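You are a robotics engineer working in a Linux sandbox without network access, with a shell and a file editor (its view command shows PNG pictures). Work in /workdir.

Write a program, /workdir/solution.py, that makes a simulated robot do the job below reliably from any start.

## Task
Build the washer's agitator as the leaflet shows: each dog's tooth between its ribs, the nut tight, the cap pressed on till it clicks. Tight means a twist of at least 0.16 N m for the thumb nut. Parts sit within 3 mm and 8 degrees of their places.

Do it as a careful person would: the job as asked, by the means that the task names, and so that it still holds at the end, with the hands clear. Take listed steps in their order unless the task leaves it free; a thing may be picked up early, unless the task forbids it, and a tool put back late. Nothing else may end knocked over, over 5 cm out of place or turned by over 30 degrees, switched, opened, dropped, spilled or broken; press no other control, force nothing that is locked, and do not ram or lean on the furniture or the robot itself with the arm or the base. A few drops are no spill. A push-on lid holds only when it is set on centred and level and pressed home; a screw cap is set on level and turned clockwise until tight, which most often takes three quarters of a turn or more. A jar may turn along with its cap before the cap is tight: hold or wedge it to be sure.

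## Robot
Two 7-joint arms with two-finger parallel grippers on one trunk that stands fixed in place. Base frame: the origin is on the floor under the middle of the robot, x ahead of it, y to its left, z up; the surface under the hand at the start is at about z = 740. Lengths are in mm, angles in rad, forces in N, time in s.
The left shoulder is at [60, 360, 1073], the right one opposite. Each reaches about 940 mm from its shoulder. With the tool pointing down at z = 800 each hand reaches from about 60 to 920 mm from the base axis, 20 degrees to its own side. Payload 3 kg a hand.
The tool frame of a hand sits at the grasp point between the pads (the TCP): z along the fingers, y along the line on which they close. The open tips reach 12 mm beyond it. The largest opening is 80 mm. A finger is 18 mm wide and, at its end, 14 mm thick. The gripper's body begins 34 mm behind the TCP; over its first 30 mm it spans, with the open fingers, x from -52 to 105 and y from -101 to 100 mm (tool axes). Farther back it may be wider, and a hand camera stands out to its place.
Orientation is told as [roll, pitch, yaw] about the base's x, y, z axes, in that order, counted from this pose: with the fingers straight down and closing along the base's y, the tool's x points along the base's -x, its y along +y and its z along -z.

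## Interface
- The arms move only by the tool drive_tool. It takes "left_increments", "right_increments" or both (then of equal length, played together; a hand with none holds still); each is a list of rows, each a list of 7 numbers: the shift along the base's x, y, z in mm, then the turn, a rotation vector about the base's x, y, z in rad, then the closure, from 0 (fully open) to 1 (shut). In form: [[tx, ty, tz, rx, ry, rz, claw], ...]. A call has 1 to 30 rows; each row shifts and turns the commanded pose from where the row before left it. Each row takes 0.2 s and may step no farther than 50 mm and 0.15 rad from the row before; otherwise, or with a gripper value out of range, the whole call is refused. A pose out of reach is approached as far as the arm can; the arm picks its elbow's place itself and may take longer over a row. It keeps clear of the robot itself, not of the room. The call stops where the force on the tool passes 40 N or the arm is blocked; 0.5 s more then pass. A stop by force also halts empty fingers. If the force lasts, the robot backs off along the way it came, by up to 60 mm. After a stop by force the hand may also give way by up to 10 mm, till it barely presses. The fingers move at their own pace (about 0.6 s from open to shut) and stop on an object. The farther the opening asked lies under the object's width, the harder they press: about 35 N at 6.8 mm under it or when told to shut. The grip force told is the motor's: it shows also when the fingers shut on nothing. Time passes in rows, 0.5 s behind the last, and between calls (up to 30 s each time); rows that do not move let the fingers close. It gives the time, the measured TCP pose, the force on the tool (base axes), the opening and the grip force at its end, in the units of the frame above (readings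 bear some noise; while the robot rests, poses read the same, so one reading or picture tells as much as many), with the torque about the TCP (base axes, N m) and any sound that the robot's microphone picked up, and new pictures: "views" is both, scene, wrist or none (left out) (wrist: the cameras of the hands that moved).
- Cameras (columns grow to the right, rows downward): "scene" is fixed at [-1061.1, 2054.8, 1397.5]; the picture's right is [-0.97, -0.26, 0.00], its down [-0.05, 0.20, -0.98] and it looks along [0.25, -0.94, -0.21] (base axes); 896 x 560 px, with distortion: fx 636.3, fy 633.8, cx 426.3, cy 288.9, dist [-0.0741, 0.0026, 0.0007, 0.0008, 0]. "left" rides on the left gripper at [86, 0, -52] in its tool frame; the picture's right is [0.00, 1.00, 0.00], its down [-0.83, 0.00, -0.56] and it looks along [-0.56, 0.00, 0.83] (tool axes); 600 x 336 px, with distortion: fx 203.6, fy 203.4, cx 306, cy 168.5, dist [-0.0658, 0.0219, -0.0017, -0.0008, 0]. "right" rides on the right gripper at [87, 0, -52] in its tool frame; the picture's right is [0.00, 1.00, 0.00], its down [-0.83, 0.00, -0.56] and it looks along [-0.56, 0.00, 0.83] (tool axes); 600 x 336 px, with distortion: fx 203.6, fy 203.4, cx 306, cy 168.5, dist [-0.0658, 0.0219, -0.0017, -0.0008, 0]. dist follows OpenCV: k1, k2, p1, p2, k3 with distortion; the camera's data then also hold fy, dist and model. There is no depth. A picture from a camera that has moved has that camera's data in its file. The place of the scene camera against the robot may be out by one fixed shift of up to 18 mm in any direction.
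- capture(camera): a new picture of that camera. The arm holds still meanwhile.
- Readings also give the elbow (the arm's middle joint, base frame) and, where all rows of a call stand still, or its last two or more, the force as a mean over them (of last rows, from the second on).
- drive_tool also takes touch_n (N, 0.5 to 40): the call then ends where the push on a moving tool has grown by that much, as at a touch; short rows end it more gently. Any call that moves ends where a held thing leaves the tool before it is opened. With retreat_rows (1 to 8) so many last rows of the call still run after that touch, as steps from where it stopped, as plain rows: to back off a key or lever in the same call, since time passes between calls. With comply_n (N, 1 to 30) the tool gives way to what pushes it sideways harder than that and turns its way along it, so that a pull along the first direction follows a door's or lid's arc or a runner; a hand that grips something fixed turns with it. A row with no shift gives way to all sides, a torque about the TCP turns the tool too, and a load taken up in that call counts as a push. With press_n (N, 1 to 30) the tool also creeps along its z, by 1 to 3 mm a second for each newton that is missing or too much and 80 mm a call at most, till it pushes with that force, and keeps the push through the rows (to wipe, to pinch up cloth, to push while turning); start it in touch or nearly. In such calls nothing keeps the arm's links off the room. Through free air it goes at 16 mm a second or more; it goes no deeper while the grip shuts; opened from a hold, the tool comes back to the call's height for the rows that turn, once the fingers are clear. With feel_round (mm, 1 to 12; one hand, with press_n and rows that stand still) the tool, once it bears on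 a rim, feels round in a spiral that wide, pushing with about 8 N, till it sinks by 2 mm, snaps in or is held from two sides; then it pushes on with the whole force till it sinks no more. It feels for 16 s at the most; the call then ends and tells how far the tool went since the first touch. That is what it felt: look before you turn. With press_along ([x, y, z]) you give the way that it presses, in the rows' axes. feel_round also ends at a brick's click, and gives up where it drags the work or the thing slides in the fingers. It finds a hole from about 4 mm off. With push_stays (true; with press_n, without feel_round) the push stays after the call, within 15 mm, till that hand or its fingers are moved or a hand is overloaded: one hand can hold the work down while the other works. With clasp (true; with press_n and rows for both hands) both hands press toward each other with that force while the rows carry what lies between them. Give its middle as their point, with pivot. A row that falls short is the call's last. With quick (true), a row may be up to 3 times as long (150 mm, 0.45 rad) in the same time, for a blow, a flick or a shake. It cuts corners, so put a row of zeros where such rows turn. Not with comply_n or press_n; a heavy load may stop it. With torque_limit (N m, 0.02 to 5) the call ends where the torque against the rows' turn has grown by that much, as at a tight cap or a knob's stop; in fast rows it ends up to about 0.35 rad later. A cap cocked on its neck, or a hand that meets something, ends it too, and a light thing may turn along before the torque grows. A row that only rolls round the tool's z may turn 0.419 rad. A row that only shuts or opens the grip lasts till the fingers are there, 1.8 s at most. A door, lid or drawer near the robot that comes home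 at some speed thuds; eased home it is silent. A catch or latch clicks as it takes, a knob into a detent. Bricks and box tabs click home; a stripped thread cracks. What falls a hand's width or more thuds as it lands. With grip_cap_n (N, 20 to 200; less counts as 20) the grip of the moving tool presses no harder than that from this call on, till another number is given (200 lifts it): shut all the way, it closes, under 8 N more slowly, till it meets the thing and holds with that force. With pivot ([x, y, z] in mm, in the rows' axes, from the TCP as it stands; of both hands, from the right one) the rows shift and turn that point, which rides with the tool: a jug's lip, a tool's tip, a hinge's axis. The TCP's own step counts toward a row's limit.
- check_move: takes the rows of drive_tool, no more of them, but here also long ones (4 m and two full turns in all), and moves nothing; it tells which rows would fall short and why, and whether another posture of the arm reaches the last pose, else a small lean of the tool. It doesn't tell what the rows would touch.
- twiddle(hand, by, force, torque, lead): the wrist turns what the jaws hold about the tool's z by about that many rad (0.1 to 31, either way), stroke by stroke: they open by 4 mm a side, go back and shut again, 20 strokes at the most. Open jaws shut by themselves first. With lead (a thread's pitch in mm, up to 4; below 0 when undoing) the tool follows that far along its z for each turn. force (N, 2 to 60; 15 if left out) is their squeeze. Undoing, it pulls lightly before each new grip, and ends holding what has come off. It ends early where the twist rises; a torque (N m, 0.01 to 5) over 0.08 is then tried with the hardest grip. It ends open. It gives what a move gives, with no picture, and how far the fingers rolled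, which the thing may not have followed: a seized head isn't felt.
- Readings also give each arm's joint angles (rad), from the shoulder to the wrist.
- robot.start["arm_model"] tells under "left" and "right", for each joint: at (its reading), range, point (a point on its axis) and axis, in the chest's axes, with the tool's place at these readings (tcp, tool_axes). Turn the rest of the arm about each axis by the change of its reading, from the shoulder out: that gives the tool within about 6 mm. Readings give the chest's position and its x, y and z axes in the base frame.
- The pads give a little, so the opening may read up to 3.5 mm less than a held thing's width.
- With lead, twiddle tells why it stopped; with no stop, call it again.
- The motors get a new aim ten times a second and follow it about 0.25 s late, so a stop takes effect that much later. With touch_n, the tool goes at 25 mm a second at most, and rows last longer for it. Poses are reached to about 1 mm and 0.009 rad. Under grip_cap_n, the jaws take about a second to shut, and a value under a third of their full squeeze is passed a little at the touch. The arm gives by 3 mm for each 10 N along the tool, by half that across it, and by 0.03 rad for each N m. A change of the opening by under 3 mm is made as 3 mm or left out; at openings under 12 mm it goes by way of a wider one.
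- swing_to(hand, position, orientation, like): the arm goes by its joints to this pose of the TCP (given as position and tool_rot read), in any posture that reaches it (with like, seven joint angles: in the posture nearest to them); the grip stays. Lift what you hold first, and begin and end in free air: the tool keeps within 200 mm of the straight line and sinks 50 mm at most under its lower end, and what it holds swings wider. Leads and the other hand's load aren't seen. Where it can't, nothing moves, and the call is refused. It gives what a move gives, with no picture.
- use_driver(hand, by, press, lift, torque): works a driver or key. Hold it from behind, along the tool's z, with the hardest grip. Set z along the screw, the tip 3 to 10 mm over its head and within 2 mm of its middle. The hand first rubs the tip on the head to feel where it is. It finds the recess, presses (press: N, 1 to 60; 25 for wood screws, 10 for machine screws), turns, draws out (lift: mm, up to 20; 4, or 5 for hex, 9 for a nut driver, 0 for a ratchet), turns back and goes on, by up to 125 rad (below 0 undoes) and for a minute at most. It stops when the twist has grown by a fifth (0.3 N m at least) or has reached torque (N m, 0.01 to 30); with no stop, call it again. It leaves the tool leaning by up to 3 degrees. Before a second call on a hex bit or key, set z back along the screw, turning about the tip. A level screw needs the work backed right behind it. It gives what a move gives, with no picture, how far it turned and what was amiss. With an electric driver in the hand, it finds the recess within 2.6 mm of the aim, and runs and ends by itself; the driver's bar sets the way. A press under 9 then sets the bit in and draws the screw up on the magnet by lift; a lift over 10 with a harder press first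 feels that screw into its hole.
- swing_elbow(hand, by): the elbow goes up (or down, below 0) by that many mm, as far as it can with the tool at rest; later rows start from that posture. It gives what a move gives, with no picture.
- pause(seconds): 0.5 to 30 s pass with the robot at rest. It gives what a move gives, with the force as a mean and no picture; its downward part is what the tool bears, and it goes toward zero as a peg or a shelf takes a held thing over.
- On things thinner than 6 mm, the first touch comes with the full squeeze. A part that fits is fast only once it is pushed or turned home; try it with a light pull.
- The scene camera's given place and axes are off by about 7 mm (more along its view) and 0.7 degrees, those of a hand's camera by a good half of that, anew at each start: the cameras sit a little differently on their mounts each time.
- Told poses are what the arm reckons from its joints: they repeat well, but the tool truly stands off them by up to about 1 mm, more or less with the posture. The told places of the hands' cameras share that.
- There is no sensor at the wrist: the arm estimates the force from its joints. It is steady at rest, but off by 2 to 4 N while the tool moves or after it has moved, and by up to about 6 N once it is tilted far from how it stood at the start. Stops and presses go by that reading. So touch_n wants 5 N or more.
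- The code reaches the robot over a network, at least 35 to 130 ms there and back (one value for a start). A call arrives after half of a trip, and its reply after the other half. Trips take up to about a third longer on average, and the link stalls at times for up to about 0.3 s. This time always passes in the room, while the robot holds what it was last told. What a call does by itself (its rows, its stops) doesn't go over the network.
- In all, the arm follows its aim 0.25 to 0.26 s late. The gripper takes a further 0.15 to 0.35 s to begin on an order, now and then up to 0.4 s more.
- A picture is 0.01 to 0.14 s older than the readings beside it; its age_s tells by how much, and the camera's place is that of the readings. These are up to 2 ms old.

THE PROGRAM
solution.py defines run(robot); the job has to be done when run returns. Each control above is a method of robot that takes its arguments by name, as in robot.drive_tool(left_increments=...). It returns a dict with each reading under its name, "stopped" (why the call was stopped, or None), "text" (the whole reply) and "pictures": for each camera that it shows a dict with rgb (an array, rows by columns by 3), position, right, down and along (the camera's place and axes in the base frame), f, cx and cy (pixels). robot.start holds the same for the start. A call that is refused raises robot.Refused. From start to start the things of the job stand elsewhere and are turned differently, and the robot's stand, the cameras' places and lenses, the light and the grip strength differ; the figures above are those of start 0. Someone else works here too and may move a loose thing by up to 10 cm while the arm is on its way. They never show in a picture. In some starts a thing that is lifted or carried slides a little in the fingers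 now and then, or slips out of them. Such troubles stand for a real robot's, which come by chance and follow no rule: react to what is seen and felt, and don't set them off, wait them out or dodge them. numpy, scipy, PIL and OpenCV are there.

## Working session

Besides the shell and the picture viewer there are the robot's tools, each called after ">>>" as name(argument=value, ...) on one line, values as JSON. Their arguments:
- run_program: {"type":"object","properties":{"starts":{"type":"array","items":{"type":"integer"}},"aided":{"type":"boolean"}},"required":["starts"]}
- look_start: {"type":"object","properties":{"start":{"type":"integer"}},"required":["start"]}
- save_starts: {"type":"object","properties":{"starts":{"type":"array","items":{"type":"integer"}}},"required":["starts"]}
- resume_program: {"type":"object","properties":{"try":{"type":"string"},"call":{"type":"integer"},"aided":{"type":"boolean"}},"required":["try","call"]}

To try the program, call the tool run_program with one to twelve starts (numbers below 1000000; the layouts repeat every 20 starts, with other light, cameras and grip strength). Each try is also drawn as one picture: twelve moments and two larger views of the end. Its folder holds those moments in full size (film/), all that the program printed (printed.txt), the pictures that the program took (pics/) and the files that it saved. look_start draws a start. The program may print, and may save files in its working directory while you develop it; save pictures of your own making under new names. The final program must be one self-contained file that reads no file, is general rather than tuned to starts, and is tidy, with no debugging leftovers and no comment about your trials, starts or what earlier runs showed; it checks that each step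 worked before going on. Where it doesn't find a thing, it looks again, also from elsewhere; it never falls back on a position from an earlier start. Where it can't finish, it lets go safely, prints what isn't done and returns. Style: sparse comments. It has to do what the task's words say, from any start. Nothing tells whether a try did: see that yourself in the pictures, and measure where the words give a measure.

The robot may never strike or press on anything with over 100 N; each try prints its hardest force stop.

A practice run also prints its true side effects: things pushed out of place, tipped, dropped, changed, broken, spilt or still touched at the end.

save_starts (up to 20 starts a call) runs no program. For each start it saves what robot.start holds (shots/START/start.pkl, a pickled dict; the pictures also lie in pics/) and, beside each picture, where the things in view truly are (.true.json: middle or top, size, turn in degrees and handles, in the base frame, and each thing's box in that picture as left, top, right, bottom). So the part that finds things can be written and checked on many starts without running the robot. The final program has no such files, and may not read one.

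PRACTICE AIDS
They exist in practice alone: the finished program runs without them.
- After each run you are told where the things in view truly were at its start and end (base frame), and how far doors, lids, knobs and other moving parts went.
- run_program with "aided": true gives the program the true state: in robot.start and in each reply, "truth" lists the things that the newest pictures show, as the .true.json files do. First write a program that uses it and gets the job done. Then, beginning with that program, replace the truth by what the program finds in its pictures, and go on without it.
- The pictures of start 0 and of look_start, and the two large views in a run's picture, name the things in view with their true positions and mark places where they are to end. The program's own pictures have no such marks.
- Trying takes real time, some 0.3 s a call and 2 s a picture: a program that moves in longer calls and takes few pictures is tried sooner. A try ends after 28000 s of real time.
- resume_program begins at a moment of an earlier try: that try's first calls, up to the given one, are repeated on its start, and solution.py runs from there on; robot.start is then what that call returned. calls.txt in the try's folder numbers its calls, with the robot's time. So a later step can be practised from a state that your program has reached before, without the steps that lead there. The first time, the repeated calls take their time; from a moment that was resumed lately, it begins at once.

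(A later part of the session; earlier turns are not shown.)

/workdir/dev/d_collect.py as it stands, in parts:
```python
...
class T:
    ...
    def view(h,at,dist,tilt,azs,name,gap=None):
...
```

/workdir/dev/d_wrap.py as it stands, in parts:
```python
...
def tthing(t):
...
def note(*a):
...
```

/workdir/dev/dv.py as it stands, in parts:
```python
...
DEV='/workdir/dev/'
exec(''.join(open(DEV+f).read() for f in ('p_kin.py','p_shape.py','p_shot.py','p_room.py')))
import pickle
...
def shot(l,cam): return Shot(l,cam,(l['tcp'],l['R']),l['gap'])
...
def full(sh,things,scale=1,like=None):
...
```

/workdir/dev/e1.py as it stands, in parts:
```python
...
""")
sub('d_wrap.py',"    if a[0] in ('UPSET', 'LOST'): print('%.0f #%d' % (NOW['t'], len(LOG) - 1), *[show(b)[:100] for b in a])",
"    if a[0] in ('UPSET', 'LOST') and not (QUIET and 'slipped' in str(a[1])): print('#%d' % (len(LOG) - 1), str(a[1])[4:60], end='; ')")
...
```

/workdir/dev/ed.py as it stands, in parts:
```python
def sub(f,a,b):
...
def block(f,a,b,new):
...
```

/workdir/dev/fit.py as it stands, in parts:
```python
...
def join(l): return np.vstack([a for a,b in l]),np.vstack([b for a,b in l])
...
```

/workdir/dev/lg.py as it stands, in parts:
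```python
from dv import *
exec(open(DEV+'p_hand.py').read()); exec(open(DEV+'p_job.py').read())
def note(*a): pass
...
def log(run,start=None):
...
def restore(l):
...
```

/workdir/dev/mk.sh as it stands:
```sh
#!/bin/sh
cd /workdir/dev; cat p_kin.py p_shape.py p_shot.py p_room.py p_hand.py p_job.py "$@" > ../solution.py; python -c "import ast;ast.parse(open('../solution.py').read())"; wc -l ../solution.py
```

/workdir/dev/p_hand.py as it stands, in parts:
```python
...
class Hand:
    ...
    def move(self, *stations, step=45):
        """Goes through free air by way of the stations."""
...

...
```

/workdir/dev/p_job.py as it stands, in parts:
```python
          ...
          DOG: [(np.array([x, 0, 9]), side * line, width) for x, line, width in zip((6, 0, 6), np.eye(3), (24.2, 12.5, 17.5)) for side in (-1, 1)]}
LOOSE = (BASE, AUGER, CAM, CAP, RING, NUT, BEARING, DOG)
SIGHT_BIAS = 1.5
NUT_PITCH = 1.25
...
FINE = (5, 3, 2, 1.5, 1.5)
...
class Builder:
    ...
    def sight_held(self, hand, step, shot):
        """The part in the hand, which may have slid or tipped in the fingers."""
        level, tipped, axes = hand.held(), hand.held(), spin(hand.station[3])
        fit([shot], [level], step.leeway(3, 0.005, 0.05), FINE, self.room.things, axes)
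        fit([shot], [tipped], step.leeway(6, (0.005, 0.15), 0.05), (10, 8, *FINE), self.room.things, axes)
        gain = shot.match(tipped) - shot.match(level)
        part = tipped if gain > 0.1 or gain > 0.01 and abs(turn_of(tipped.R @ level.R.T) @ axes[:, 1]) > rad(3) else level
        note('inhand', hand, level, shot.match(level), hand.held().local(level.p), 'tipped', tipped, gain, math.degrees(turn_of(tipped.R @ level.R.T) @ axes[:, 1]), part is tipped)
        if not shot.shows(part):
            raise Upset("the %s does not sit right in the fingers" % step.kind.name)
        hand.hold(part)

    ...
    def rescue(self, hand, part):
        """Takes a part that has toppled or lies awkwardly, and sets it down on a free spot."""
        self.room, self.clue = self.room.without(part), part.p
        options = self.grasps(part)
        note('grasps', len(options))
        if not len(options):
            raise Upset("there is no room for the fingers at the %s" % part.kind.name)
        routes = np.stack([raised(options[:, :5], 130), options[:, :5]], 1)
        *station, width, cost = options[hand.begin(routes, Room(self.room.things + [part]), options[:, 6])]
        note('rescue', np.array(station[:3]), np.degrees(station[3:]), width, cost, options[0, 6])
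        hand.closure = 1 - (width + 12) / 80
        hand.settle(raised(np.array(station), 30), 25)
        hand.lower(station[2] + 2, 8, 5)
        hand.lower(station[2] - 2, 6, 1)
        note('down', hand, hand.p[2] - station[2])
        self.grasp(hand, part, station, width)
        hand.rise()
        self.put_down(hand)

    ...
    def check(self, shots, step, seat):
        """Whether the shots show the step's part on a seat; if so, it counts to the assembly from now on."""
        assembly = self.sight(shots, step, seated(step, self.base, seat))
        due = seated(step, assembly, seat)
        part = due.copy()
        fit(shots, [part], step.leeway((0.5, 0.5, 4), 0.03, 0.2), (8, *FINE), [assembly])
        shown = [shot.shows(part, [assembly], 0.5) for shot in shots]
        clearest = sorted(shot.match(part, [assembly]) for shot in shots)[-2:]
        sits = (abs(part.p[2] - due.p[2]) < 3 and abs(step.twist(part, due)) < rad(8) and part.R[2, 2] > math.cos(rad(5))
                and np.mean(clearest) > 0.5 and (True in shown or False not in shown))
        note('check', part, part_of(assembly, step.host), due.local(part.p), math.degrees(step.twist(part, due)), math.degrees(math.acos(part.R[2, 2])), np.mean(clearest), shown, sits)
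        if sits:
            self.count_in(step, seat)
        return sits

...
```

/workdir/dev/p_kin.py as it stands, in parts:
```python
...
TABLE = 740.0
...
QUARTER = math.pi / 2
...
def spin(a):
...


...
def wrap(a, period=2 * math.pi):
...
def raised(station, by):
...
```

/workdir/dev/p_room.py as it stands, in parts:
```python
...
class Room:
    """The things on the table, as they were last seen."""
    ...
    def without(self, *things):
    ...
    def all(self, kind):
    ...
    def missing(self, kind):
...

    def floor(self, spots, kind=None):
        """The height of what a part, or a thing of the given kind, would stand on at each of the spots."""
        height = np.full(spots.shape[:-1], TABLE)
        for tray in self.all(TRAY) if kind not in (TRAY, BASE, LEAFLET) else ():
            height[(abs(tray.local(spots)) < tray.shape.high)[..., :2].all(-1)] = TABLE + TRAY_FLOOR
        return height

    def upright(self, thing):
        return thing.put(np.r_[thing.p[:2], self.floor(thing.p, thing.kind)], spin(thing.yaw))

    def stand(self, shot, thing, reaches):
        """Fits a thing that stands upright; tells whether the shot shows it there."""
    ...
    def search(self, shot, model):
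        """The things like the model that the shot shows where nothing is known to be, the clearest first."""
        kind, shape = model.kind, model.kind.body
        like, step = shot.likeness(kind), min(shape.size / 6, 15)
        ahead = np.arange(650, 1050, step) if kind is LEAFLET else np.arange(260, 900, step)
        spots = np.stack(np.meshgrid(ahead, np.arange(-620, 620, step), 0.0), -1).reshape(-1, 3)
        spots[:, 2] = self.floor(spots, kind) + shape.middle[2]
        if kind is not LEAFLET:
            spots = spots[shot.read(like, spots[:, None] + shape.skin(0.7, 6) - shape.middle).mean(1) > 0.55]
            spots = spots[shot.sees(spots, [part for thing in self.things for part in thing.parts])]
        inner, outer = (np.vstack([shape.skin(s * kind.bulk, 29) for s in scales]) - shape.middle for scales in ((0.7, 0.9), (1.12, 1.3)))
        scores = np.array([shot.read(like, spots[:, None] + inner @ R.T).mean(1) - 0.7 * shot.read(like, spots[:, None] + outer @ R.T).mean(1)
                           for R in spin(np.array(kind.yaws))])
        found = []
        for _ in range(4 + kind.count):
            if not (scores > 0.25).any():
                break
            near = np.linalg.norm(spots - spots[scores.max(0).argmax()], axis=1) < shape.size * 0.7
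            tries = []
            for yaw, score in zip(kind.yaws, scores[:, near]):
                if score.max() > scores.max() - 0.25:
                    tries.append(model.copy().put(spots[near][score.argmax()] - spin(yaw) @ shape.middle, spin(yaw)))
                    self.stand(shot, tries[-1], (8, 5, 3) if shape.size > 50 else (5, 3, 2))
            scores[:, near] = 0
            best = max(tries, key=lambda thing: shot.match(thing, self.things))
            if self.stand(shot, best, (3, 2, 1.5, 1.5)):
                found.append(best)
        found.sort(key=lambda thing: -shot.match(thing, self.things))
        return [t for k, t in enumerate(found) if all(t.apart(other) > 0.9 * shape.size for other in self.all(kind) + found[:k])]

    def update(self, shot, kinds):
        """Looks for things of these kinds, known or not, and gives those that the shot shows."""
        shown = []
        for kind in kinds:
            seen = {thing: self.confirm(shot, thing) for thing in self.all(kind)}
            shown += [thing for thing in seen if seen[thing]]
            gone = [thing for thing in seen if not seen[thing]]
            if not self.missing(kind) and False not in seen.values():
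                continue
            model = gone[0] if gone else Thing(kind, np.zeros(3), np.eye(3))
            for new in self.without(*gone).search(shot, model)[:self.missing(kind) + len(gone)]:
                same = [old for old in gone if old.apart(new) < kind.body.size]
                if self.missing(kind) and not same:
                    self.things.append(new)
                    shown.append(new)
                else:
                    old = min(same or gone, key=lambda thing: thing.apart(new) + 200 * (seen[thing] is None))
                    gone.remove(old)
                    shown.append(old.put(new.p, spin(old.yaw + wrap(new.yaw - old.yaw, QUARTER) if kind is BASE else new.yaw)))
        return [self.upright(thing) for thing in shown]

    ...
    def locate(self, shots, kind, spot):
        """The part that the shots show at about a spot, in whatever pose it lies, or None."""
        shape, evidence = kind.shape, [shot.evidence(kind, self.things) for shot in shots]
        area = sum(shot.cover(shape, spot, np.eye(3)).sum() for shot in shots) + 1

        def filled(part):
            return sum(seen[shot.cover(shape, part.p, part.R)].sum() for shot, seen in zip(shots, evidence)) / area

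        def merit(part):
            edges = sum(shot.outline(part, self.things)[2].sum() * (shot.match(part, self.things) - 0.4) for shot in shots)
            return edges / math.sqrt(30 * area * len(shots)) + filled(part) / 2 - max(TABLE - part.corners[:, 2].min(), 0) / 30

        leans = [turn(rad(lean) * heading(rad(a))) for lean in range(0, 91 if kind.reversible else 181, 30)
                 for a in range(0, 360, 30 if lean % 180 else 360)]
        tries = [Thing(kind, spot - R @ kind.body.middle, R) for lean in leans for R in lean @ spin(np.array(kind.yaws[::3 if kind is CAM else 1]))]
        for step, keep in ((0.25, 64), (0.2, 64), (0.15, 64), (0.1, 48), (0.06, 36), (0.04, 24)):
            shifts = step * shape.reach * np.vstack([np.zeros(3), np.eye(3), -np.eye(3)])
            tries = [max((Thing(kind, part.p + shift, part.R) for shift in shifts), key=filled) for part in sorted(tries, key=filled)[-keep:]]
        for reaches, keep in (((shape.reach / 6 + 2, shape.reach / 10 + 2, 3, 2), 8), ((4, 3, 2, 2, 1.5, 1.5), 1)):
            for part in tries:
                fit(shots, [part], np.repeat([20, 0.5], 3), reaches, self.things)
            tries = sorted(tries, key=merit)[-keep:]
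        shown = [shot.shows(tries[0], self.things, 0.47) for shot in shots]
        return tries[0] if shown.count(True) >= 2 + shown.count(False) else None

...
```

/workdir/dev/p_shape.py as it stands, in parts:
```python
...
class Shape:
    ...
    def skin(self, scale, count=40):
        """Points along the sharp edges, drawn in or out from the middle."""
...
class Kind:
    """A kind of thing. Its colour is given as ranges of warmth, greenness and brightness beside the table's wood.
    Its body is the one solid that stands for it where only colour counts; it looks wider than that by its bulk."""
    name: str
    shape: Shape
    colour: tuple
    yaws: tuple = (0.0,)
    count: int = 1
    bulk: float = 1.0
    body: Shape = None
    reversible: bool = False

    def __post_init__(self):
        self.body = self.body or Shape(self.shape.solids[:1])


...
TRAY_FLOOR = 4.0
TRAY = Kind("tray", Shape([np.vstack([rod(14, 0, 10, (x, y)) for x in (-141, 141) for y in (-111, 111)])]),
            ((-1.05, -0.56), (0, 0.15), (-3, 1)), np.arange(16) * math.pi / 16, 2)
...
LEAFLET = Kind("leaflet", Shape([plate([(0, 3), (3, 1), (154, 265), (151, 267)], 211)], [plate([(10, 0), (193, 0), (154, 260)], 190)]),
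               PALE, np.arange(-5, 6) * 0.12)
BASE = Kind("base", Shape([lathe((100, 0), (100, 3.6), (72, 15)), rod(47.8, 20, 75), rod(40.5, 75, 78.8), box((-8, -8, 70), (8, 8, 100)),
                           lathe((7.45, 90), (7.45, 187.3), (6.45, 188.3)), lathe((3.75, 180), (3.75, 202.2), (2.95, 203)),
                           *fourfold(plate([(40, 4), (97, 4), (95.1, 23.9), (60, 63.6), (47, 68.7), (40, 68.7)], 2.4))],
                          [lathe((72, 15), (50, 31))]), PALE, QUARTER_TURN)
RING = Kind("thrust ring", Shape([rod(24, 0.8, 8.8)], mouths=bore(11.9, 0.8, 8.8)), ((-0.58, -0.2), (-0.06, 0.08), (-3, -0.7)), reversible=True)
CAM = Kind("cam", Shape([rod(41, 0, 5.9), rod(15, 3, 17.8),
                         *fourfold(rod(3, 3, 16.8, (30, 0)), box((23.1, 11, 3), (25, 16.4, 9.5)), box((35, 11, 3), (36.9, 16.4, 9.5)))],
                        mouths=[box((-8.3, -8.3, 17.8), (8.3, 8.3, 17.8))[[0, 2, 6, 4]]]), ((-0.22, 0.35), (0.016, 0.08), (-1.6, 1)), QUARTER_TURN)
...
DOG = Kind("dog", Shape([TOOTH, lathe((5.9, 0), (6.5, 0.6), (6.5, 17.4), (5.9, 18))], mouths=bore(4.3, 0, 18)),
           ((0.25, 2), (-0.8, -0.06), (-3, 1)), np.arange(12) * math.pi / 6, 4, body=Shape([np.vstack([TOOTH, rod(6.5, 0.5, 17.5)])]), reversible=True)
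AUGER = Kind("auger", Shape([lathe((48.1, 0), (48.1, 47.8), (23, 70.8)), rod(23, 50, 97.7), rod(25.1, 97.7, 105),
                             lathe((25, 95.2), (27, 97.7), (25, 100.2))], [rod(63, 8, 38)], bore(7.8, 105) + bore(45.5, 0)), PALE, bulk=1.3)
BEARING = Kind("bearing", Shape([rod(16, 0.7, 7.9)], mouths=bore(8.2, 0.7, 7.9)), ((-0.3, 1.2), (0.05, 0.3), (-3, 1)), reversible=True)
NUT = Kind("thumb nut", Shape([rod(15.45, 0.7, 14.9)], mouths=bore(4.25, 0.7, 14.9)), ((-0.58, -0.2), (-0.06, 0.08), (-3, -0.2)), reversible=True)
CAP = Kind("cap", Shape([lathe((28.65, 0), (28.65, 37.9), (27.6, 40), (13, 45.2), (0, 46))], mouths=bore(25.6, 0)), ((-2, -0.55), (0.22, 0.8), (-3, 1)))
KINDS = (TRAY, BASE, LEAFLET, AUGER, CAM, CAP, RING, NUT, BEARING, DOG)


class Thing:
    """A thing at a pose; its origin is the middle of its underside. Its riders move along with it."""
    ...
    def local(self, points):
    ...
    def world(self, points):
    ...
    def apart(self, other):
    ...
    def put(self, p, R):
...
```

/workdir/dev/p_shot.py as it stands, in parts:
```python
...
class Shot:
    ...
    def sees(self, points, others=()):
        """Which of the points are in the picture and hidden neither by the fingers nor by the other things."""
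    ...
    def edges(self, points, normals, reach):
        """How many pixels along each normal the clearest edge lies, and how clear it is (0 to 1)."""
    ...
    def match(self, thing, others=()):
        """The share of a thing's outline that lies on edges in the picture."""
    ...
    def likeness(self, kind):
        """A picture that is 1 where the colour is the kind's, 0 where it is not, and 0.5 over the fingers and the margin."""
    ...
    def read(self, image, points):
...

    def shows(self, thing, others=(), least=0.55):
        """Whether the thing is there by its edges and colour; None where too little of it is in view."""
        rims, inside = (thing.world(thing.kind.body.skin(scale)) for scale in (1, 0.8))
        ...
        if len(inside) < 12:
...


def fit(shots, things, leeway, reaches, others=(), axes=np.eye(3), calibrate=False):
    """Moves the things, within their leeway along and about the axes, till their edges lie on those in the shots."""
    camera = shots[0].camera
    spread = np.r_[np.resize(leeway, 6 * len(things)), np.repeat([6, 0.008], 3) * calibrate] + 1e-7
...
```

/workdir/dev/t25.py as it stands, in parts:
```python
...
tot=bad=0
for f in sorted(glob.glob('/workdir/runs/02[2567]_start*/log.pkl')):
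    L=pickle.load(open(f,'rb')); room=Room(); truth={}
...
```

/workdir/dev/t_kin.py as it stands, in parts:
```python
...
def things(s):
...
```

```bash
cd /workdir/dev; export OMP_NUM_THREADS=1 OPENBLAS_NUM_THREADS=1; cat > e4.py <<'E'
from ed import *
sub('p_shape.py','''    Its body is the one solid that stands for it where only colour counts; it looks wider than that by its bulk."""''','''    Its body is the one solid that stands for it where only colour counts; it looks wider than that by its bulk.
    At least the share `edged` of its outline shows as edges."""''')
sub('p_shape.py','''    reversible: bool = False
''','''    reversible: bool = False
    edged: float = 0.55
''')
sub('p_shape.py','''((-0.58, -0.2), (-0.06, 0.08), (-3, -0.7)), reversible=True)''','''((-0.58, -0.2), (-0.06, 0.08), (-3, -0.7)), reversible=True, edged=0.45)''')
block('p_shot.py','''    def shows(self''','''

def fit(''','''    def in_view(self, thing, others):
        """Which of the points on a thing's rims can be seen."""
        return self.sees(thing.world(thing.kind.body.skin(1)), {part for other in others for part in other.parts} - set(thing.parts))

    def shows(self, thing, others=(), leniency=0.0):
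        """Whether the thing is there by its edges and colour; None where too little of it is in view."""
        kind, seen = thing.kind, self.in_view(thing, others)
        if seen.mean() < 0.3:
            return None
        coloured = self.read(self.likeness(kind), thing.world(kind.body.skin(0.8))[seen]).mean()
        return bool(self.match(thing, others) > kind.edged - leniency and coloured > 0.4)
''')
sub('p_room.py','shot.shows(tries[0], self.things, 0.47)','shot.shows(tries[0], self.things, 0.08)')
sub('p_job.py','shot.shows(part, [assembly], 0.5)','shot.shows(part, [assembly], 0.05)')
sub('p_job.py','if not shot.shows(part):','if not shot.shows(part, leniency=0.08):')
sub('p_room.py','''            if self.stand(shot, best, (3, 2, 1.5, 1.5)):
''','''            if self.stand(shot, best, (3, 2, 1.5, 1.5)) and (kind is LEAFLET or shot.in_view(best, self.things).mean() > 0.6):
''')
sub('p_room.py','''        spots[:, 2] = self.floor(spots, kind) + shape.middle[2]
''','''        spots[:, 2] = self.floor(spots, kind) + shape.middle[2]
        if kind not in LARGE:
            spots = spots[self.over_tray(spots, 90)]
''')
block('p_room.py','''    def floor(self''','''    def upright(''','''    def over_tray(self, spots, margin=0):
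        over = np.zeros(spots.shape[:-1], bool)
        for tray in self.all(TRAY):
            over |= (abs(tray.local(spots)) < tray.shape.high + margin)[..., :2].all(-1)
        return over

    def floor(self, spots, kind=None):
        """The height of what a part, or a thing of the given kind, would stand on at each of the spots."""
        return TABLE + TRAY_FLOOR * self.over_tray(spots) * (kind not in LARGE)

''')
sub('p_shape.py','KINDS = (TRAY, BASE, LEAFLET, AUGER, CAM, CAP, RING, NUT, BEARING, DOG)\n','LARGE = (TRAY, BASE, LEAFLET)\nLOOSE = (BASE, AUGER, CAM, CAP, RING, NUT, BEARING, DOG)\n')
sub('p_job.py','LOOSE = (BASE, AUGER, CAM, CAP, RING, NUT, BEARING, DOG)\n','')
sub('d_wrap.py',"KN = {","KINDS = (TRAY, LEAFLET, *LOOSE)\nKN = {")
sub('dv.py',"KN={","KINDS = (TRAY, LEAFLET, *LOOSE)\nKN={")
block('p_room.py','''            gone = [thing for thing in seen if not seen[thing]]''','''        return [self.upright(thing) for thing in shown]''','''            gone = [thing for thing in seen if seen[thing] is False]
            if not gone and not self.missing(kind):
                continue
            model = gone[0] if gone else Thing(kind, np.zeros(3), np.eye(3))
            for new in self.without(*gone).search(shot, model)[:self.missing(kind) + len(gone)]:
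                old = min(gone, key=new.apart, default=None)
                if self.missing(kind) and not (old and old.apart(new) < kind.body.size):
                    self.things.append(new)
                    shown.append(new)
                else:
                    gone.remove(old)
                    shown.append(old.put(new.p, spin(old.yaw + wrap(new.yaw - old.yaw, QUARTER) if kind is BASE else new.yaw)))
''')
sub('p_job.py','''        note('down', hand, hand.p[2] - station[2])
''','''        note('down', hand, hand.p[2] - station[2])
        hand.move(raised(hand.aim, 1))
''')
E
python e4.py; sed -i 's/02\[2567\]_start\*/029_start*/' t25.py; (timeout 560 python t25.py > /tmp/o25 2>&1 &) ; cat > t31.py <<'E'
from lg import *
for s,i in((30,25),(28,15),(28,41),(30,35)):
    L=log(29,s); sh,room,_=restore(L[i]); shown=room.update(sh,LOOSE)
    print(s,[(t.kind.name[-4:],t.p[:2].round().tolist(),round(math.degrees(t.yaw)),t in shown) for t in room.things if t.kind in(DOG,RING)])
E
python t31.py; sleep 200; cat /tmp/o25
```

```text
30 [('dog', [381.0, 344.0], 8, False), ('dog', [452.0, 341.0], -9, True), ('dog', [379.0, 268.0], -17, True), ('dog', [449.0, 268.0], 17, False)]
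28 [('ring', [571.0, 250.0], 60, True), ('dog', [400.0, 359.0], 3, True), ('dog', [470.0, 352.0], -14, True), ('dog', [462.0, 276.0], 14, True), ('dog', [392.0, 284.0], -21, True)]
28 [('dog', [395.0, 402.0], -16, True), ('dog', [462.0, 275.0], 15, True), ('dog', [393.0, 282.0], -19, False)]
30 [('dog', [452.0, 343.0], -11, True), ('dog', [379.0, 270.0], -16, True), ('dog', [341.0, 287.0], -1, True), ('dog', [449.0, 267.0], 19, True)]
029_start24 True [('dog', array([  11.,    3.,    0., -174.]))] [('auger', 1)]
029_start26 True [] []
029_start28 True [('dog', array([-0.,  5.,  0., -6.]))] []
029_start30 True [] []
029_start31 True [('tray', array([ -6., 596.,   1.,   0.])), ('dog', array([-0.,  4.,  0., -4.])), ('dog', array([ 1.,  4.,  0., -1.]))] []
029_start33 True [('tray', array([  22., -611.,    0.,   -1.]))] []
029_start35 True [('tray', array([  -1., -613.,    2.,    5.]))] [('dog', 1)]
```

```bash
cd /workdir/dev; export OMP_NUM_THREADS=1 OPENBLAS_NUM_THREADS=1; head -1 ../runs/029_start24/notes.txt | cut -c1-250; grep surveyed ../runs/029_start24/notes.txt | cut -c1-300; cat > t32.py <<'E'
from lg import *
L=log(29,24); i=next(i for i,l in enumerate(L) if l['side']=='right'); j=next(i for i,l in enumerate(L) if l['side']=='right' and l['mount'].any())
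l=dict(L[i],mount=L[j]['mount'],room=L[j]['room']); sh,room,_=restore(l)
T=[tthing(t) for t in L[i]['truth'] if 'auger' in t['name'] and 'tray' not in t['name']][0]; room=Room([t for t in room.things if t.kind in LARGE])
print(room.stand(sh,T,FINE),sh.match(T,room.things),sh.in_view(T,room.things).mean(),room.search(sh,Thing(AUGER,np.zeros(3),np.eye(3))))
cv2.imwrite('/tmp/a.png',full(sh,[T],1.5))
E
python t32.py
```

```text
30 #4 swing left 
80 #13 surveyed tray[551. 216.] tray[ 557. -324.] base[584. -55.] cam[625. 260.] cap[ 496. -400.] ring[636. 155.] nut[ 457. -328.] bear[ 473. -258.] dog[456. 245.] dog[525. 244.] leaf[763. -82.] dog[455. 171.] dog[537. 173.]
True 0.7656930209155808 0.725 []
```

View /tmp/a.png

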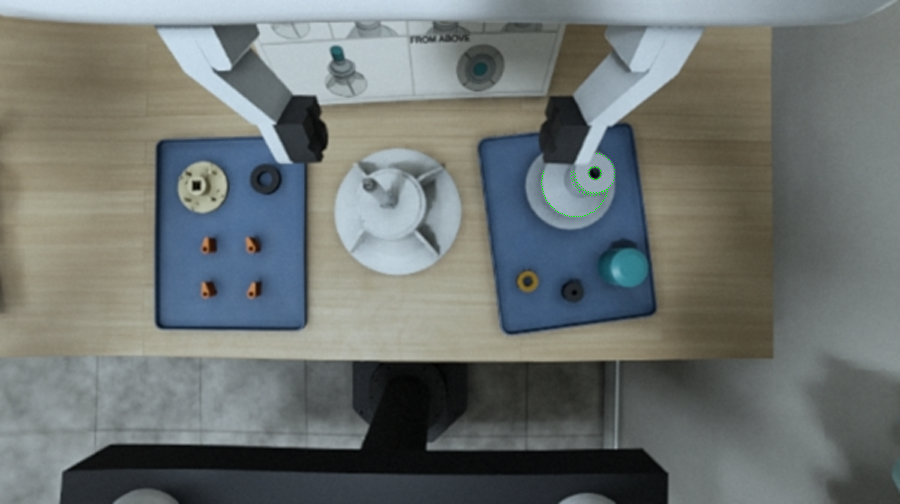

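```bash
cd /workdir/dev; ./mk.sh d_wrap.py
```

```text
1476 ../solution.py
```

>>> run_program(starts=[38,39,20,32,34,37,41,42,43,45], aided=true)

```text
start 38: the program ran to its end; ended at 618 s after 308 calls; force stops 0; side effects: none; picture: runs/030_start38/film.png
truly, at the start (base frame, mm): agitator base middle [460.0, -20.0, 841.0], turned 167.0 degrees; thrust ring middle [553.0, 267.0, 748.0], turned -81.0 degrees; ratchet cam middle [526.0, 369.0, 753.0], turned -81.0 degrees; ratchet dog middle [366.0, 330.0, 753.0], turned -71.0 degrees; ratchet dog middle [378.0, 253.0, 753.0], turned -96.0 degrees; ratchet dog middle [436.0, 339.0, 753.0], turned -89.0 degrees; ratchet dog middle [447.0, 268.0, 753.0], turned -61.0 degrees; spiral auger middle [535.0, -305.0, 796.0], turned -92.0 degrees; bronze bearing middle [403.0, -225.0, 748.0], turned -92.0 degrees; thumb nut middle [375.0, -291.0, 751.0], turned -92.0 degrees; agitator cap middle [402.0, -368.0, 767.0], turned -92.0 degrees; blue ratchet tray middle [459.0, 313.0, 746.0], turned -81.0 degrees; blue auger tray middle [475.0, -303.0, 746.0], turned -92.0 degrees; agitator leaflet middle [766.0, 50.0, 873.0], turned -86.0 degrees
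truly, at the end (base frame, mm): agitator base middle [460.0, -20.0, 841.0], turned 167.0 degrees; ratchet cam middle [460.0, -20.0, 837.0], turned -103.0 degrees; ratchet dog middle [438.0, -41.0, 843.0], turned -148.0 degrees; ratchet dog middle [439.0, 2.0, 843.0], turned 122.0 degrees; ratchet dog middle [481.0, -43.0, 843.0], turned -58.0 degrees; ratchet dog middle [482.0, 1.0, 843.0], turned 32.0 degrees; spiral auger middle [460.0, -20.0, 868.0], turned -106.0 degrees; bronze bearing middle [460.0, -20.0, 924.0], turned -106.0 degrees; thumb nut middle [460.0, -20.0, 936.0], turned -105.0 degrees; agitator cap middle [460.0, -20.0, 935.0], turned -106.0 degrees
cpu 61

start 39: the program ran to its end; ended at 607 s after 287 calls; force stops 0; side effects: none; picture: runs/030_start39/film.png
truly, at the start (base frame, mm): agitator base middle [449.0, -34.0, 841.0], turned -172.0 degrees; thrust ring middle [582.0, 244.0, 748.0], turned -100.0 degrees; ratchet cam middle [590.0, 349.0, 753.0], turned -100.0 degrees; ratchet dog middle [426.0, 363.0, 753.0], turned -90.0 degrees; ratchet dog middle [412.0, 287.0, 753.0], turned -115.0 degrees; ratchet dog middle [494.0, 349.0, 753.0], turned -108.0 degrees; ratchet dog middle [482.0, 278.0, 753.0], turned -80.0 degrees; spiral auger middle [568.0, -335.0, 796.0], turned -95.0 degrees; bronze bearing middle [440.0, -249.0, 748.0], turned -95.0 degrees; thumb nut middle [409.0, -314.0, 751.0], turned -95.0 degrees; agitator cap middle [433.0, -392.0, 767.0], turned -95.0 degrees; blue auger tray middle [508.0, -330.0, 746.0], turned -95.0 degrees; blue ratchet tray middle [508.0, 317.0, 746.0], turned -100.0 degrees; agitator leaflet middle [844.0, -33.0, 873.0], turned -94.0 degrees
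truly, at the end (base frame, mm): agitator base middle [449.0, -34.0, 841.0], turned -172.0 degrees; ratchet cam middle [449.0, -35.0, 837.0], turned -81.0 degrees; ratchet dog middle [437.0, -63.0, 843.0], turned -126.0 degrees; ratchet dog middle [422.0, -22.0, 843.0], turned 143.0 degrees; ratchet dog middle [477.0, -48.0, 843.0], turned -36.0 degrees; ratchet dog middle [462.0, -7.0, 843.0], turned 54.0 degrees; spiral auger middle [449.0, -35.0, 868.0], turned -87.0 degrees; bronze bearing middle [449.0, -35.0, 924.0], turned -87.0 degrees; thumb nut middle [449.0, -34.0, 936.0], turned -84.0 degrees; agitator cap middle [449.0, -35.0, 935.0], turned -87.0 degrees
cpu 63

start 20: the program ran to its end; ended at 671 s after 347 calls; force stops 0; side effects: none; picture: runs/030_start20/film.png
truly, at the start (base frame, mm): agitator base middle [448.0, 19.0, 841.0], turned 100.0 degrees; thrust ring middle [583.0, 252.0, 748.0], turned -98.0 degrees; ratchet cam middle [589.0, 357.0, 753.0], turned -98.0 degrees; ratchet dog middle [424.0, 367.0, 753.0], turned -88.0 degrees; ratchet dog middle [413.0, 291.0, 753.0], turned -113.0 degrees; ratchet dog middle [493.0, 355.0, 753.0], turned -106.0 degrees; ratchet dog middle [482.0, 284.0, 753.0], turned -78.0 degrees; spiral auger middle [581.0, -317.0, 796.0], turned -89.0 degrees; bronze bearing middle [444.0, -244.0, 748.0], turned -89.0 degrees; thumb nut middle [420.0, -312.0, 751.0], turned -89.0 degrees; agitator cap middle [452.0, -387.0, 767.0], turned -89.0 degrees; blue ratchet tray middle [508.0, 323.0, 746.0], turned -98.0 degrees; blue auger tray middle [521.0, -318.0, 746.0], turned -89.0 degrees; blue tape gun middle [511.0, 694.0, 769.0], turned 10.0 degrees
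truly, at the end (base frame, mm): agitator base middle [448.0, 19.0, 841.0], turned 100.0 degrees; ratchet cam middle [448.0, 19.0, 837.0], turned -81.0 degrees; ratchet dog middle [475.0, 6.0, 843.0], turned -35.0 degrees; ratchet dog middle [461.0, 46.0, 843.0], turned 55.0 degrees; ratchet dog middle [435.0, -9.0, 843.0], turned -126.0 degrees; ratchet dog middle [420.0, 31.0, 843.0], turned 144.0 degrees; spiral auger middle [448.0, 19.0, 868.0], turned -82.0 degrees; bronze bearing middle [448.0, 19.0, 924.0], turned -79.0 degrees; thumb nut middle [448.0, 19.0, 936.0], turned -75.0 degrees; agitator cap middle [448.0, 19.0, 935.0], turned -79.0 degrees
#15 thrust ring has been moved; cpu 74

start 32: the program ran to its end; ended at 620 s after 307 calls; force stops 0; side effects: none; picture: runs/030_start32/film.png
truly, at the start (base frame, mm): agitator base middle [462.0, -67.0, 841.0], turned -102.0 degrees; thrust ring middle [528.0, 160.0, 748.0], turned -97.0 degrees; ratchet cam middle [530.0, 265.0, 753.0], turned -97.0 degrees; ratchet dog middle [365.0, 271.0, 753.0], turned -87.0 degrees; ratchet dog middle [356.0, 194.0, 753.0], turned -112.0 degrees; ratchet dog middle [435.0, 261.0, 753.0], turned -105.0 degrees; ratchet dog middle [426.0, 189.0, 753.0], turned -77.0 degrees; spiral auger middle [527.0, -386.0, 796.0], turned -85.0 degrees; bronze bearing middle [385.0, -324.0, 748.0], turned -85.0 degrees; thumb nut middle [367.0, -393.0, 751.0], turned -85.0 degrees; agitator cap middle [403.0, -466.0, 767.0], turned -85.0 degrees; agitator leaflet middle [764.0, 56.0, 873.0], turned -99.0 degrees; blue ratchet tray middle [450.0, 229.0, 746.0], turned -97.0 degrees; blue auger tray middle [467.0, -392.0, 746.0], turned -85.0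 degrees
truly, at the end (base frame, mm): agitator base middle [462.0, -67.0, 841.0], turned -102.0 degrees; ratchet cam middle [462.0, -67.0, 837.0], turned 169.0 degrees; ratchet dog middle [484.0, -88.0, 843.0], turned -57.0 degrees; ratchet dog middle [440.0, -46.0, 843.0], turned 124.0 degrees; ratchet dog middle [441.0, -89.0, 843.0], turned -147.0 degrees; ratchet dog middle [483.0, -45.0, 843.0], turned 35.0 degrees; spiral auger middle [462.0, -66.0, 868.0], turned -96.0 degrees; bronze bearing middle [462.0, -66.0, 924.0], turned -97.0 degrees; agitator cap middle [462.0, -66.0, 935.0], turned -67.0 degrees
cpu 67

start 34: the program ran to its end; ended at 608 s after 304 calls; force stops 0; side effects: none; picture: runs/030_start34/film.png
truly, at the start (base frame, mm): agitator base middle [469.0, -60.0, 841.0], turned 93.0 degrees; thrust ring middle [628.0, 191.0, 748.0], turned -93.0 degrees; ratchet cam middle [623.0, 297.0, 753.0], turned -93.0 degrees; ratchet dog middle [459.0, 291.0, 753.0], turned -83.0 degrees; ratchet dog middle [455.0, 213.0, 753.0], turned -108.0 degrees; ratchet dog middle [528.0, 285.0, 753.0], turned -101.0 degrees; ratchet dog middle [525.0, 213.0, 753.0], turned -73.0 degrees; spiral auger middle [619.0, -321.0, 796.0], turned -83.0 degrees; bronze bearing middle [475.0, -264.0, 748.0], turned -83.0 degrees; thumb nut middle [459.0, -333.0, 751.0], turned -83.0 degrees; agitator cap middle [498.0, -405.0, 767.0], turned -83.0 degrees; blue ratchet tray middle [546.0, 255.0, 746.0], turned -93.0 degrees; blue auger tray middle [559.0, -328.0, 746.0], turned -83.0 degrees; agitator leaflet middle [882.0, -9.0, 873.0], turned -81.0 degrees
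truly, at the end (base frame, mm): agitator base middle [469.0, -59.0, 841.0], turned 92.0 degrees; ratchet cam middle [469.0, -60.0, 837.0], turned -179.0 degrees; ratchet dog middle [443.0, -43.0, 843.0], turned 135.0 degrees; ratchet dog middle [453.0, -85.0, 843.0], turned -133.0 degrees; ratchet dog middle [486.0, -34.0, 843.0], turned 45.0 degrees; ratchet dog middle [495.0, -76.0, 843.0], turned -43.0 degrees; spiral auger middle [469.0, -59.0, 868.0], turned -77.0 degrees; bronze bearing middle [469.0, -59.0, 924.0], turned -80.0 degrees; thumb nut middle [469.0, -59.0, 936.0], turned -80.0 degrees; agitator cap middle [469.0, -59.0, 935.0], turned -81.0 degrees
cpu 60

start 37: the program ran to its end; ended at 829 s after 404 calls; force stops 0; side effects: none; picture: runs/030_start37/film.png
truly, at the start (base frame, mm): agitator base middle [542.0, -21.0, 841.0], turned 160.0 degrees; thrust ring middle [651.0, 205.0, 748.0], turned -88.0 degrees; ratchet cam middle [637.0, 309.0, 753.0], turned -88.0 degrees; ratchet dog middle [473.0, 289.0, 753.0], turned -78.0 degrees; ratchet dog middle [476.0, 211.0, 753.0], turned -103.0 degrees; ratchet dog middle [543.0, 290.0, 753.0], turned -96.0 degrees; ratchet dog middle [546.0, 218.0, 753.0], turned -68.0 degrees; spiral auger middle [630.0, -308.0, 796.0], turned -91.0 degrees; bronze bearing middle [496.0, -231.0, 748.0], turned -91.0 degrees; thumb nut middle [470.0, -297.0, 751.0], turned -91.0 degrees; agitator cap middle [499.0, -374.0, 767.0], turned -91.0 degrees; blue auger tray middle [570.0, -307.0, 746.0], turned -91.0 degrees; blue ratchet tray middle [563.0, 261.0, 746.0], turned -88.0 degrees; agitator leaflet middle [887.0, -69.0, 873.0], turned -90.0 degrees
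truly, at the end (base frame, mm): agitator base middle [543.0, -21.0, 841.0], turned 159.0 degrees; spiral auger middle [543.0, -21.0, 868.0], turned -81.0 degrees; agitator cap middle [543.0, -21.0, 935.0], turned -81.0 degrees
#37 dog is not where it was; cpu 110

start 41: the program ran to its end; ended at 636 s after 305 calls; force stops 0; side effects: none; picture: runs/030_start41/film.png
truly, at the start (base frame, mm): agitator base middle [524.0, -48.0, 841.0], turned 71.0 degrees; thrust ring middle [605.0, 204.0, 748.0], turned -81.0 degrees; ratchet cam middle [579.0, 306.0, 753.0], turned -81.0 degrees; ratchet dog middle [419.0, 267.0, 753.0], turned -71.0 degrees; ratchet dog middle [431.0, 190.0, 753.0], turned -96.0 degrees; ratchet dog middle [489.0, 276.0, 753.0], turned -89.0 degrees; ratchet dog middle [499.0, 204.0, 753.0], turned -61.0 degrees; spiral auger middle [576.0, -386.0, 796.0], turned -90.0 degrees; bronze bearing middle [441.0, -310.0, 748.0], turned -90.0 degrees; thumb nut middle [416.0, -377.0, 751.0], turned -90.0 degrees; agitator cap middle [445.0, -453.0, 767.0], turned -90.0 degrees; blue ratchet tray middle [512.0, 250.0, 746.0], turned -81.0 degrees; blue auger tray middle [516.0, -385.0, 746.0], turned -90.0 degrees; agitator leaflet middle [819.0, -43.0, 873.0], turned -96.0 degrees
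truly, at the end (base frame, mm): agitator base middle [524.0, -48.0, 841.0], turned 71.0 degrees; ratchet cam middle [524.0, -48.0, 837.0], turned -111.0 degrees; ratchet dog middle [549.0, -30.0, 843.0], turned 25.0 degrees; ratchet dog middle [542.0, -73.0, 843.0], turned -65.0 degrees; ratchet dog middle [499.0, -66.0, 843.0], turned -158.0 degrees; ratchet dog middle [507.0, -24.0, 843.0], turned 117.0 degrees; spiral auger middle [524.0, -48.0, 868.0], turned -79.0 degrees; bronze bearing middle [524.0, -48.0, 924.0], turned -79.0 degrees; agitator cap middle [524.0, -48.0, 935.0], turned -79.0 degrees
cpu 64

start 42: the program ran to its end; ended at 617 s after 299 calls; force stops 0; side effects: none; picture: runs/030_start42/film.png
truly, at the start (base frame, mm): agitator base middle [517.0, 76.0, 841.0], turned 72.0 degrees; thrust ring middle [579.0, 362.0, 748.0], turned -93.0 degrees; ratchet cam middle [574.0, 467.0, 753.0], turned -93.0 degrees; ratchet dog middle [410.0, 462.0, 753.0], turned -83.0 degrees; ratchet dog middle [405.0, 384.0, 753.0], turned -108.0 degrees; ratchet dog middle [480.0, 456.0, 753.0], turned -101.0 degrees; ratchet dog middle [475.0, 384.0, 753.0], turned -73.0 degrees; spiral auger middle [575.0, -230.0, 796.0], turned -84.0 degrees; bronze bearing middle [432.0, -171.0, 748.0], turned -84.0 degrees; thumb nut middle [415.0, -240.0, 751.0], turned -84.0 degrees; agitator cap middle [453.0, -312.0, 767.0], turned -84.0 degrees; blue auger tray middle [515.0, -237.0, 746.0], turned -84.0 degrees; blue ratchet tray middle [497.0, 426.0, 746.0], turned -93.0 degrees; agitator leaflet middle [831.0, 142.0, 873.0], turned -81.0 degrees
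truly, at the end (base frame, mm): agitator base middle [517.0, 76.0, 841.0], turned 72.0 degrees; ratchet cam middle [517.0, 76.0, 837.0], turned -110.0 degrees; ratchet dog middle [542.0, 95.0, 843.0], turned 25.0 degrees; ratchet dog middle [536.0, 52.0, 843.0], turned -65.0 degrees; ratchet dog middle [493.0, 58.0, 843.0], turned -155.0 degrees; ratchet dog middle [499.0, 101.0, 843.0], turned 116.0 degrees; spiral auger middle [517.0, 77.0, 868.0], turned -72.0 degrees; bronze bearing middle [517.0, 76.0, 924.0], turned -72.0 degrees; agitator cap middle [517.0, 77.0, 935.0], turned -72.0 degrees
cpu 64

start 43: the program ran to its end; ended at 626 s after 312 calls; force stops 0; side effects: none; picture: runs/030_start43/film.png
truly, at the start (base frame, mm): agitator base middle [601.0, 6.0, 841.0], turned -152.0 degrees; thrust ring middle [660.0, 232.0, 748.0], turned -91.0 degrees; ratchet cam middle [652.0, 337.0, 753.0], turned -91.0 degrees; ratchet dog middle [487.0, 325.0, 753.0], turned -81.0 degrees; ratchet dog middle [486.0, 248.0, 753.0], turned -106.0 degrees; ratchet dog middle [557.0, 322.0, 753.0], turned -99.0 degrees; ratchet dog middle [556.0, 250.0, 753.0], turned -71.0 degrees; spiral auger middle [619.0, -290.0, 796.0], turned -82.0 degrees; bronze bearing middle [475.0, -235.0, 748.0], turned -82.0 degrees; thumb nut middle [460.0, -305.0, 751.0], turned -82.0 degrees; agitator cap middle [500.0, -375.0, 767.0], turned -82.0 degrees; blue auger tray middle [560.0, -298.0, 746.0], turned -82.0 degrees; blue ratchet tray middle [576.0, 293.0, 746.0], turned -91.0 degrees; agitator leaflet middle [858.0, -27.0, 873.0], turned -89.0 degrees
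truly, at the end (base frame, mm): agitator base middle [601.0, 6.0, 841.0], turned -152.0 degrees; ratchet cam middle [601.0, 6.0, 837.0], turned -152.0 degrees; ratchet dog middle [631.0, 3.0, 843.0], turned -17.0 degrees; ratchet dog middle [605.0, 36.0, 843.0], turned 73.0 degrees; ratchet dog middle [598.0, -24.0, 843.0], turned -107.0 degrees; ratchet dog middle [571.0, 9.0, 843.0], turned 163.0 degrees; spiral auger middle [601.0, 7.0, 868.0], turned -80.0 degrees; agitator cap middle [601.0, 7.0, 935.0], turned -80.0 degrees
cpu 62

start 45: the program ran to its end; ended at 713 s after 349 calls; force stops 0; side effects: none; picture: runs/030_start45/film.png
truly, at the start (base frame, mm): agitator base middle [494.0, -22.0, 841.0], turned -19.0 degrees; thrust ring middle [603.0, 256.0, 748.0], turned -81.0 degrees; ratchet cam middle [577.0, 359.0, 753.0], turned -81.0 degrees; ratchet dog middle [417.0, 319.0, 753.0], turned -71.0 degrees; ratchet dog middle [429.0, 243.0, 753.0], turned -96.0 degrees; ratchet dog middle [486.0, 328.0, 753.0], turned -89.0 degrees; ratchet dog middle [497.0, 257.0, 753.0], turned -61.0 degrees; spiral auger middle [580.0, -310.0, 796.0], turned -90.0 degrees; bronze bearing middle [445.0, -234.0, 748.0], turned -90.0 degrees; thumb nut middle [420.0, -301.0, 751.0], turned -90.0 degrees; agitator cap middle [449.0, -377.0, 767.0], turned -90.0 degrees; blue auger tray middle [520.0, -309.0, 746.0], turned -90.0 degrees; agitator leaflet middle [824.0, -56.0, 873.0], turned -91.0 degrees; blue ratchet tray middle [510.0, 303.0, 746.0], turned -81.0 degrees
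truly, at the end (base frame, mm): agitator base middle [494.0, -22.0, 841.0], turned -19.0 degrees; ratchet cam middle [494.0, -22.0, 837.0], turned -21.0 degrees; ratchet dog middle [512.0, -47.0, 843.0], turned -66.0 degrees; ratchet dog middle [519.0, -4.0, 843.0], turned 25.0 degrees; ratchet dog middle [470.0, -39.0, 843.0], turned -156.0 degrees; ratchet dog middle [477.0, 3.0, 843.0], turned 114.0 degrees; spiral auger middle [495.0, -22.0, 868.0], turned -80.0 degrees; bronze bearing middle [494.0, -21.0, 924.0], turned -80.0 degrees; agitator cap middle [495.0, -22.0, 935.0], turned -80.0 degrees
#15 thrust ring is not where it was; cpu 73
```

```bash
cd /workdir/runs; for s in 37 45; do echo == $s; grep -B2 -A7 UPSET 030_start$s/notes.txt | grep -v " aim \| inhand " | cut -c1-250; done; cat > ../dev/sm.py <<'E'
import sys,glob,re,numpy as np,collections
for f in sorted(glob.glob('/workdir/runs/%s_*/notes.txt'%sys.argv[1])):
    L=open(f).read().split('\n'); out=[]; kind=None; n=0
    for l in L:
        w=l.split()
        if len(w)<3: continue
        if w[2]=='inhand':
            kind=re.search(r'g[\d.]+ (\w+)',l)[1]; n=0
            if l.endswith('True'): out.append('%s tipped %s'%(kind,w[-2]))
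            sl=np.array(re.search(r'\d\.\d\d \[([^\]]*)\]',l)[1].split(),float)
            if np.linalg.norm(sl)>3.8: out.append('%s slid %s'%(kind,sl))
        if w[2]=='push':
            n+=1
            if float(w[-1])>2: out.append('%s push%d %s'%(kind,n,w[-1]))
        if w[2]=='twiddle': out.append('tw %s %s'%(re.search(r'g[\d.]+ (\S+)',l)[1],'T' if 'rose to the torque' in l else l[-50:]))
        if w[2]=='click': out.append('ck'+w[-1])
        if w[2]=='check' and l.endswith('False'): out.append('checkF')
        if w[2]=='swing' and 'held' in l: out.append('swingheld')
        if w[2]=='TEXT' and not re.search('snap|click|torque|touch|pressed|sank|turned',l): out.append(l[l.index('['):][:60])
    print(f.split('/')[-2][9:],'; '.join(out))
E
python ../dev/sm.py 029; python ../dev/sm.py 030
```

```text
== 37
234 #33 push l[520.7 -37.4 856.1] az-154 g24.3 -1.81
241 #35 check dog err[-1.3  1.1  0.8  0.6] cam err[-0.7  1.   1.2 -0.5] [ 0.1  0.1 -0.4] 1.11 0.27 0.68 [None, True] True
256 #37 UPSET the dog is not where it was
287 #41 hunt [535.6 289.6 740. ] tray[562. 262.] base[541. -21.] dog[466. 288.] tray[ 568. -307.] leaf[790. -68.] auge[ 630. -308.] cap[ 499. -375.] nut[ 470. -298.]
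320 #45 examine [534.4 198.8 752.4] dog err[-0.8  1.1  1.  -0.1] [-0.  0.  1.]
336 #47 pregrasp l[536.5 197.9 789. ] az-163 g42.2 dog err[-0.7  0.4  0.  -0.1]
357 #49 push l[565.5  -3.7 856.7] az26 g24.3 -1.63
== 45
76 #13 surveyed tray[510. 303.] tray[ 519. -313.] base[493. -22.] cam[577. 358.] cap[ 448. -378.] ring[603. 256.] nut[ 419. -302.] bear[ 444. -235.] dog[411. 317.] dog[480. 329.] dog[423. 244.] dog[492. 254.] leaf[729. -55.] auge[ 579. -311.]
109 #15 UPSET the thrust ring is not where it was
140 #19 hunt [602.5 256.8 740. ] tray[511. 302.] tray[ 519. -313.] base[493. -23.] cam[578. 358.] cap[ 448. -378.] nut[ 419. -302.] bear[ 444. -235.] dog[411. 318.] dog[481. 328.] dog[422. 244.] dog[492. 254.] leaf[729. -55.] auge[ 579. -311.]
167 #23 examine [533.3 264.4 748.3] ring err[-0.1 -0.1 -0.4  0. ] [-0. -0.  1.]
189 #25 pregrasp l[544.1 261.2 782.5] az-30 g66.0 ring err[ 0.2 -0.   0.   0. ]
209 #26 push l[496.6 -21.8 851.5] az10 g46.2 0.77
215 #28 check ring err[ 0.5 -0.2  0.1  0. ] base err[ 0.3  0.4 -0.4 -0.5] [-0.1 -0.6  0.4] 0.00 0.37 0.85 [True, True] True
24 dog push1 8.49; dog tipped 2.39; tw 2.97 twiddle r[584.3 -54.8 946.5] az287 g47.0 2.97 None; tw 1.07 twiddle r[584.2 -54.6 944.6] az286 g46.7 1.07 None; tw -0.13 T; ck1
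26 tw 4.38 twiddle r[601.2  47.1 946.3] az286 g47.6 4.38 None; tw 0.78 twiddle r[601.3  46.7 942.7] az296 g47.6 0.78 None; tw 0.18 T; ck1
28 ['heard: thud', 'stopped in row 16 (left hand): the held thi; ['heard: thud']; checkF; checkF
30 dog push1 11.23; dog push2 10.33; ['stopped in row 1 (left hand): the force on the tool passed; bearing push1 4.69; tw 3.59 twiddle r[406.6 -18.5 945.9] az314 g46.6 3.59 None; tw -0.11 widdle r[406.7 -18.6 942.2] az314 g47.5 -0.11 None; tw -0.51 T; ck1
31 dog push1 10.28; dog push2 10.18; tw 4.79 twiddle r[584.6  84.6 947.7] az-50 g46.4 4.79 None; tw 2.39 twiddle r[584.9  84.2 945.3] az-60 g47.3 2.39 None; tw 0.99 T; ck1
33 dog push1 11.63; dog push2 11.73; dog push3 4.83; nut push1 5.84; nut push2 5.24; tw 6.14 twiddle r[449.4 -57.2 947.1] az299 g47.1 6.14 None; tw 2.04 twiddle r[449.2 -56.5 943. ] az299 g46.7 2.04 None; tw 0.84 T
35 cam tipped 0.12; dog push1 10.45; bearing push1 5.68; nut push1 4.58; nut push2 4.48; tw 4.18 dle r[ 383.7 -115.5  946.4] az-101 g45.6 4.18 None; tw 1.18 dle r[ 383.7 -116.2  943.4] az-102 g45.6 1.18 None; tw 0.08 T; ck1
36 dog tipped 3.32; dog tipped 2.48; auger push1 10.10; nut push1 4.56; tw 4.46 twiddle r[387.8  42.  946.9] az-41 g46.8 4.46 None; tw 0.86 twiddle r[388.2  41.9 943.3] az-41 g45.7 0.86 None; tw -0.34 T; ck1
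20 bearing push1 5.26; tw 3.25 twiddle r[447.6  19.4 945.8] az310 g46.4 3.25 None; tw 0.25 twiddle r[448.2  18.6 942.8] az309 g47.6 0.25 None; tw -0.25 T; cap tipped -4.92; ck1
32 bearing push1 5.64; nut push1 5.65; nut push2 5.45; tw 4.85 twiddle r[461.  -66.9 946.2] az298 g47.3 4.85 None; tw 0.75 twiddle r[460.9 -66.7 942.1] az297 g46.8 0.75 None; tw -0.05 T; ck1
34 dog push1 7.08; auger push1 9.59; auger push2 8.69; bearing push1 4.61; bearing push2 4.51; tw 4.09 twiddle r[468.9 -59.6 945.6] az302 g46.8 4.09 None; tw 0.49 twiddle r[468.7 -59.3 942. ] az302 g45.6 0.49 None; tw -0.01 T; cap tipped -3.37; ck1
37 dog push1 7.59; dog push1 7.25; tw 3.86 twiddle r[542.4 -21.  946.9] az299 g47.4 3.86 None; tw 0.36 twiddle r[542.6 -20.8 943.4] az299 g47.4 0.36 None; tw 0.46 T; cap tipped -3.15; ck1
38 bearing push1 4.74; tw 4.12 twiddle r[459.8 -20.2 945.8] az306 g47.6 4.12 None; tw 2.52 twiddle r[459.8 -20.3 944.2] az305 g47.6 2.52 None; tw 2.02 T; ck1
39 tw 3.86 twiddle r[449.1 -33.7 946.7] az307 g47.4 3.86 None; tw 2.06 twiddle r[449.  -33.4 944.9] az307 g46.7 2.06 None; tw 1.56 T; ck1
41 tw 3.76 twiddle r[524.6 -48.3 946.3] az291 g45.6 3.76 None; tw 0.06 twiddle r[524.1 -48.2 942.6] az300 g45.6 0.06 None; tw -0.84 T; cap tipped -2.78; ck1
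42 dog push1 10.16; tw 3.86 twiddle r[516.7  76.5 945.7] az279 g47.1 3.86 None; tw -0.44 widdle r[517.   76.3 941.4] az299 g47.1 -0.44 None; tw -1.34 T; ck1
43 dog tipped -3.45; tw 4.35 twiddle r[601.    6.  946.3] az272 g46.6 4.35 None; tw 1.75 twiddle r[601.2   5.1 943.7] az292 g45.6 1.75 None; tw 1.95 T; ck1
45 bearing push1 3.92; tw 3.65 twiddle r[493.9 -21.5 946.3] az300 g47.6 3.65 None; tw -0.15 widdle r[493.9 -22.1 942.5] az300 g47.6 -0.15 None; tw -1.35 T; ck1
```

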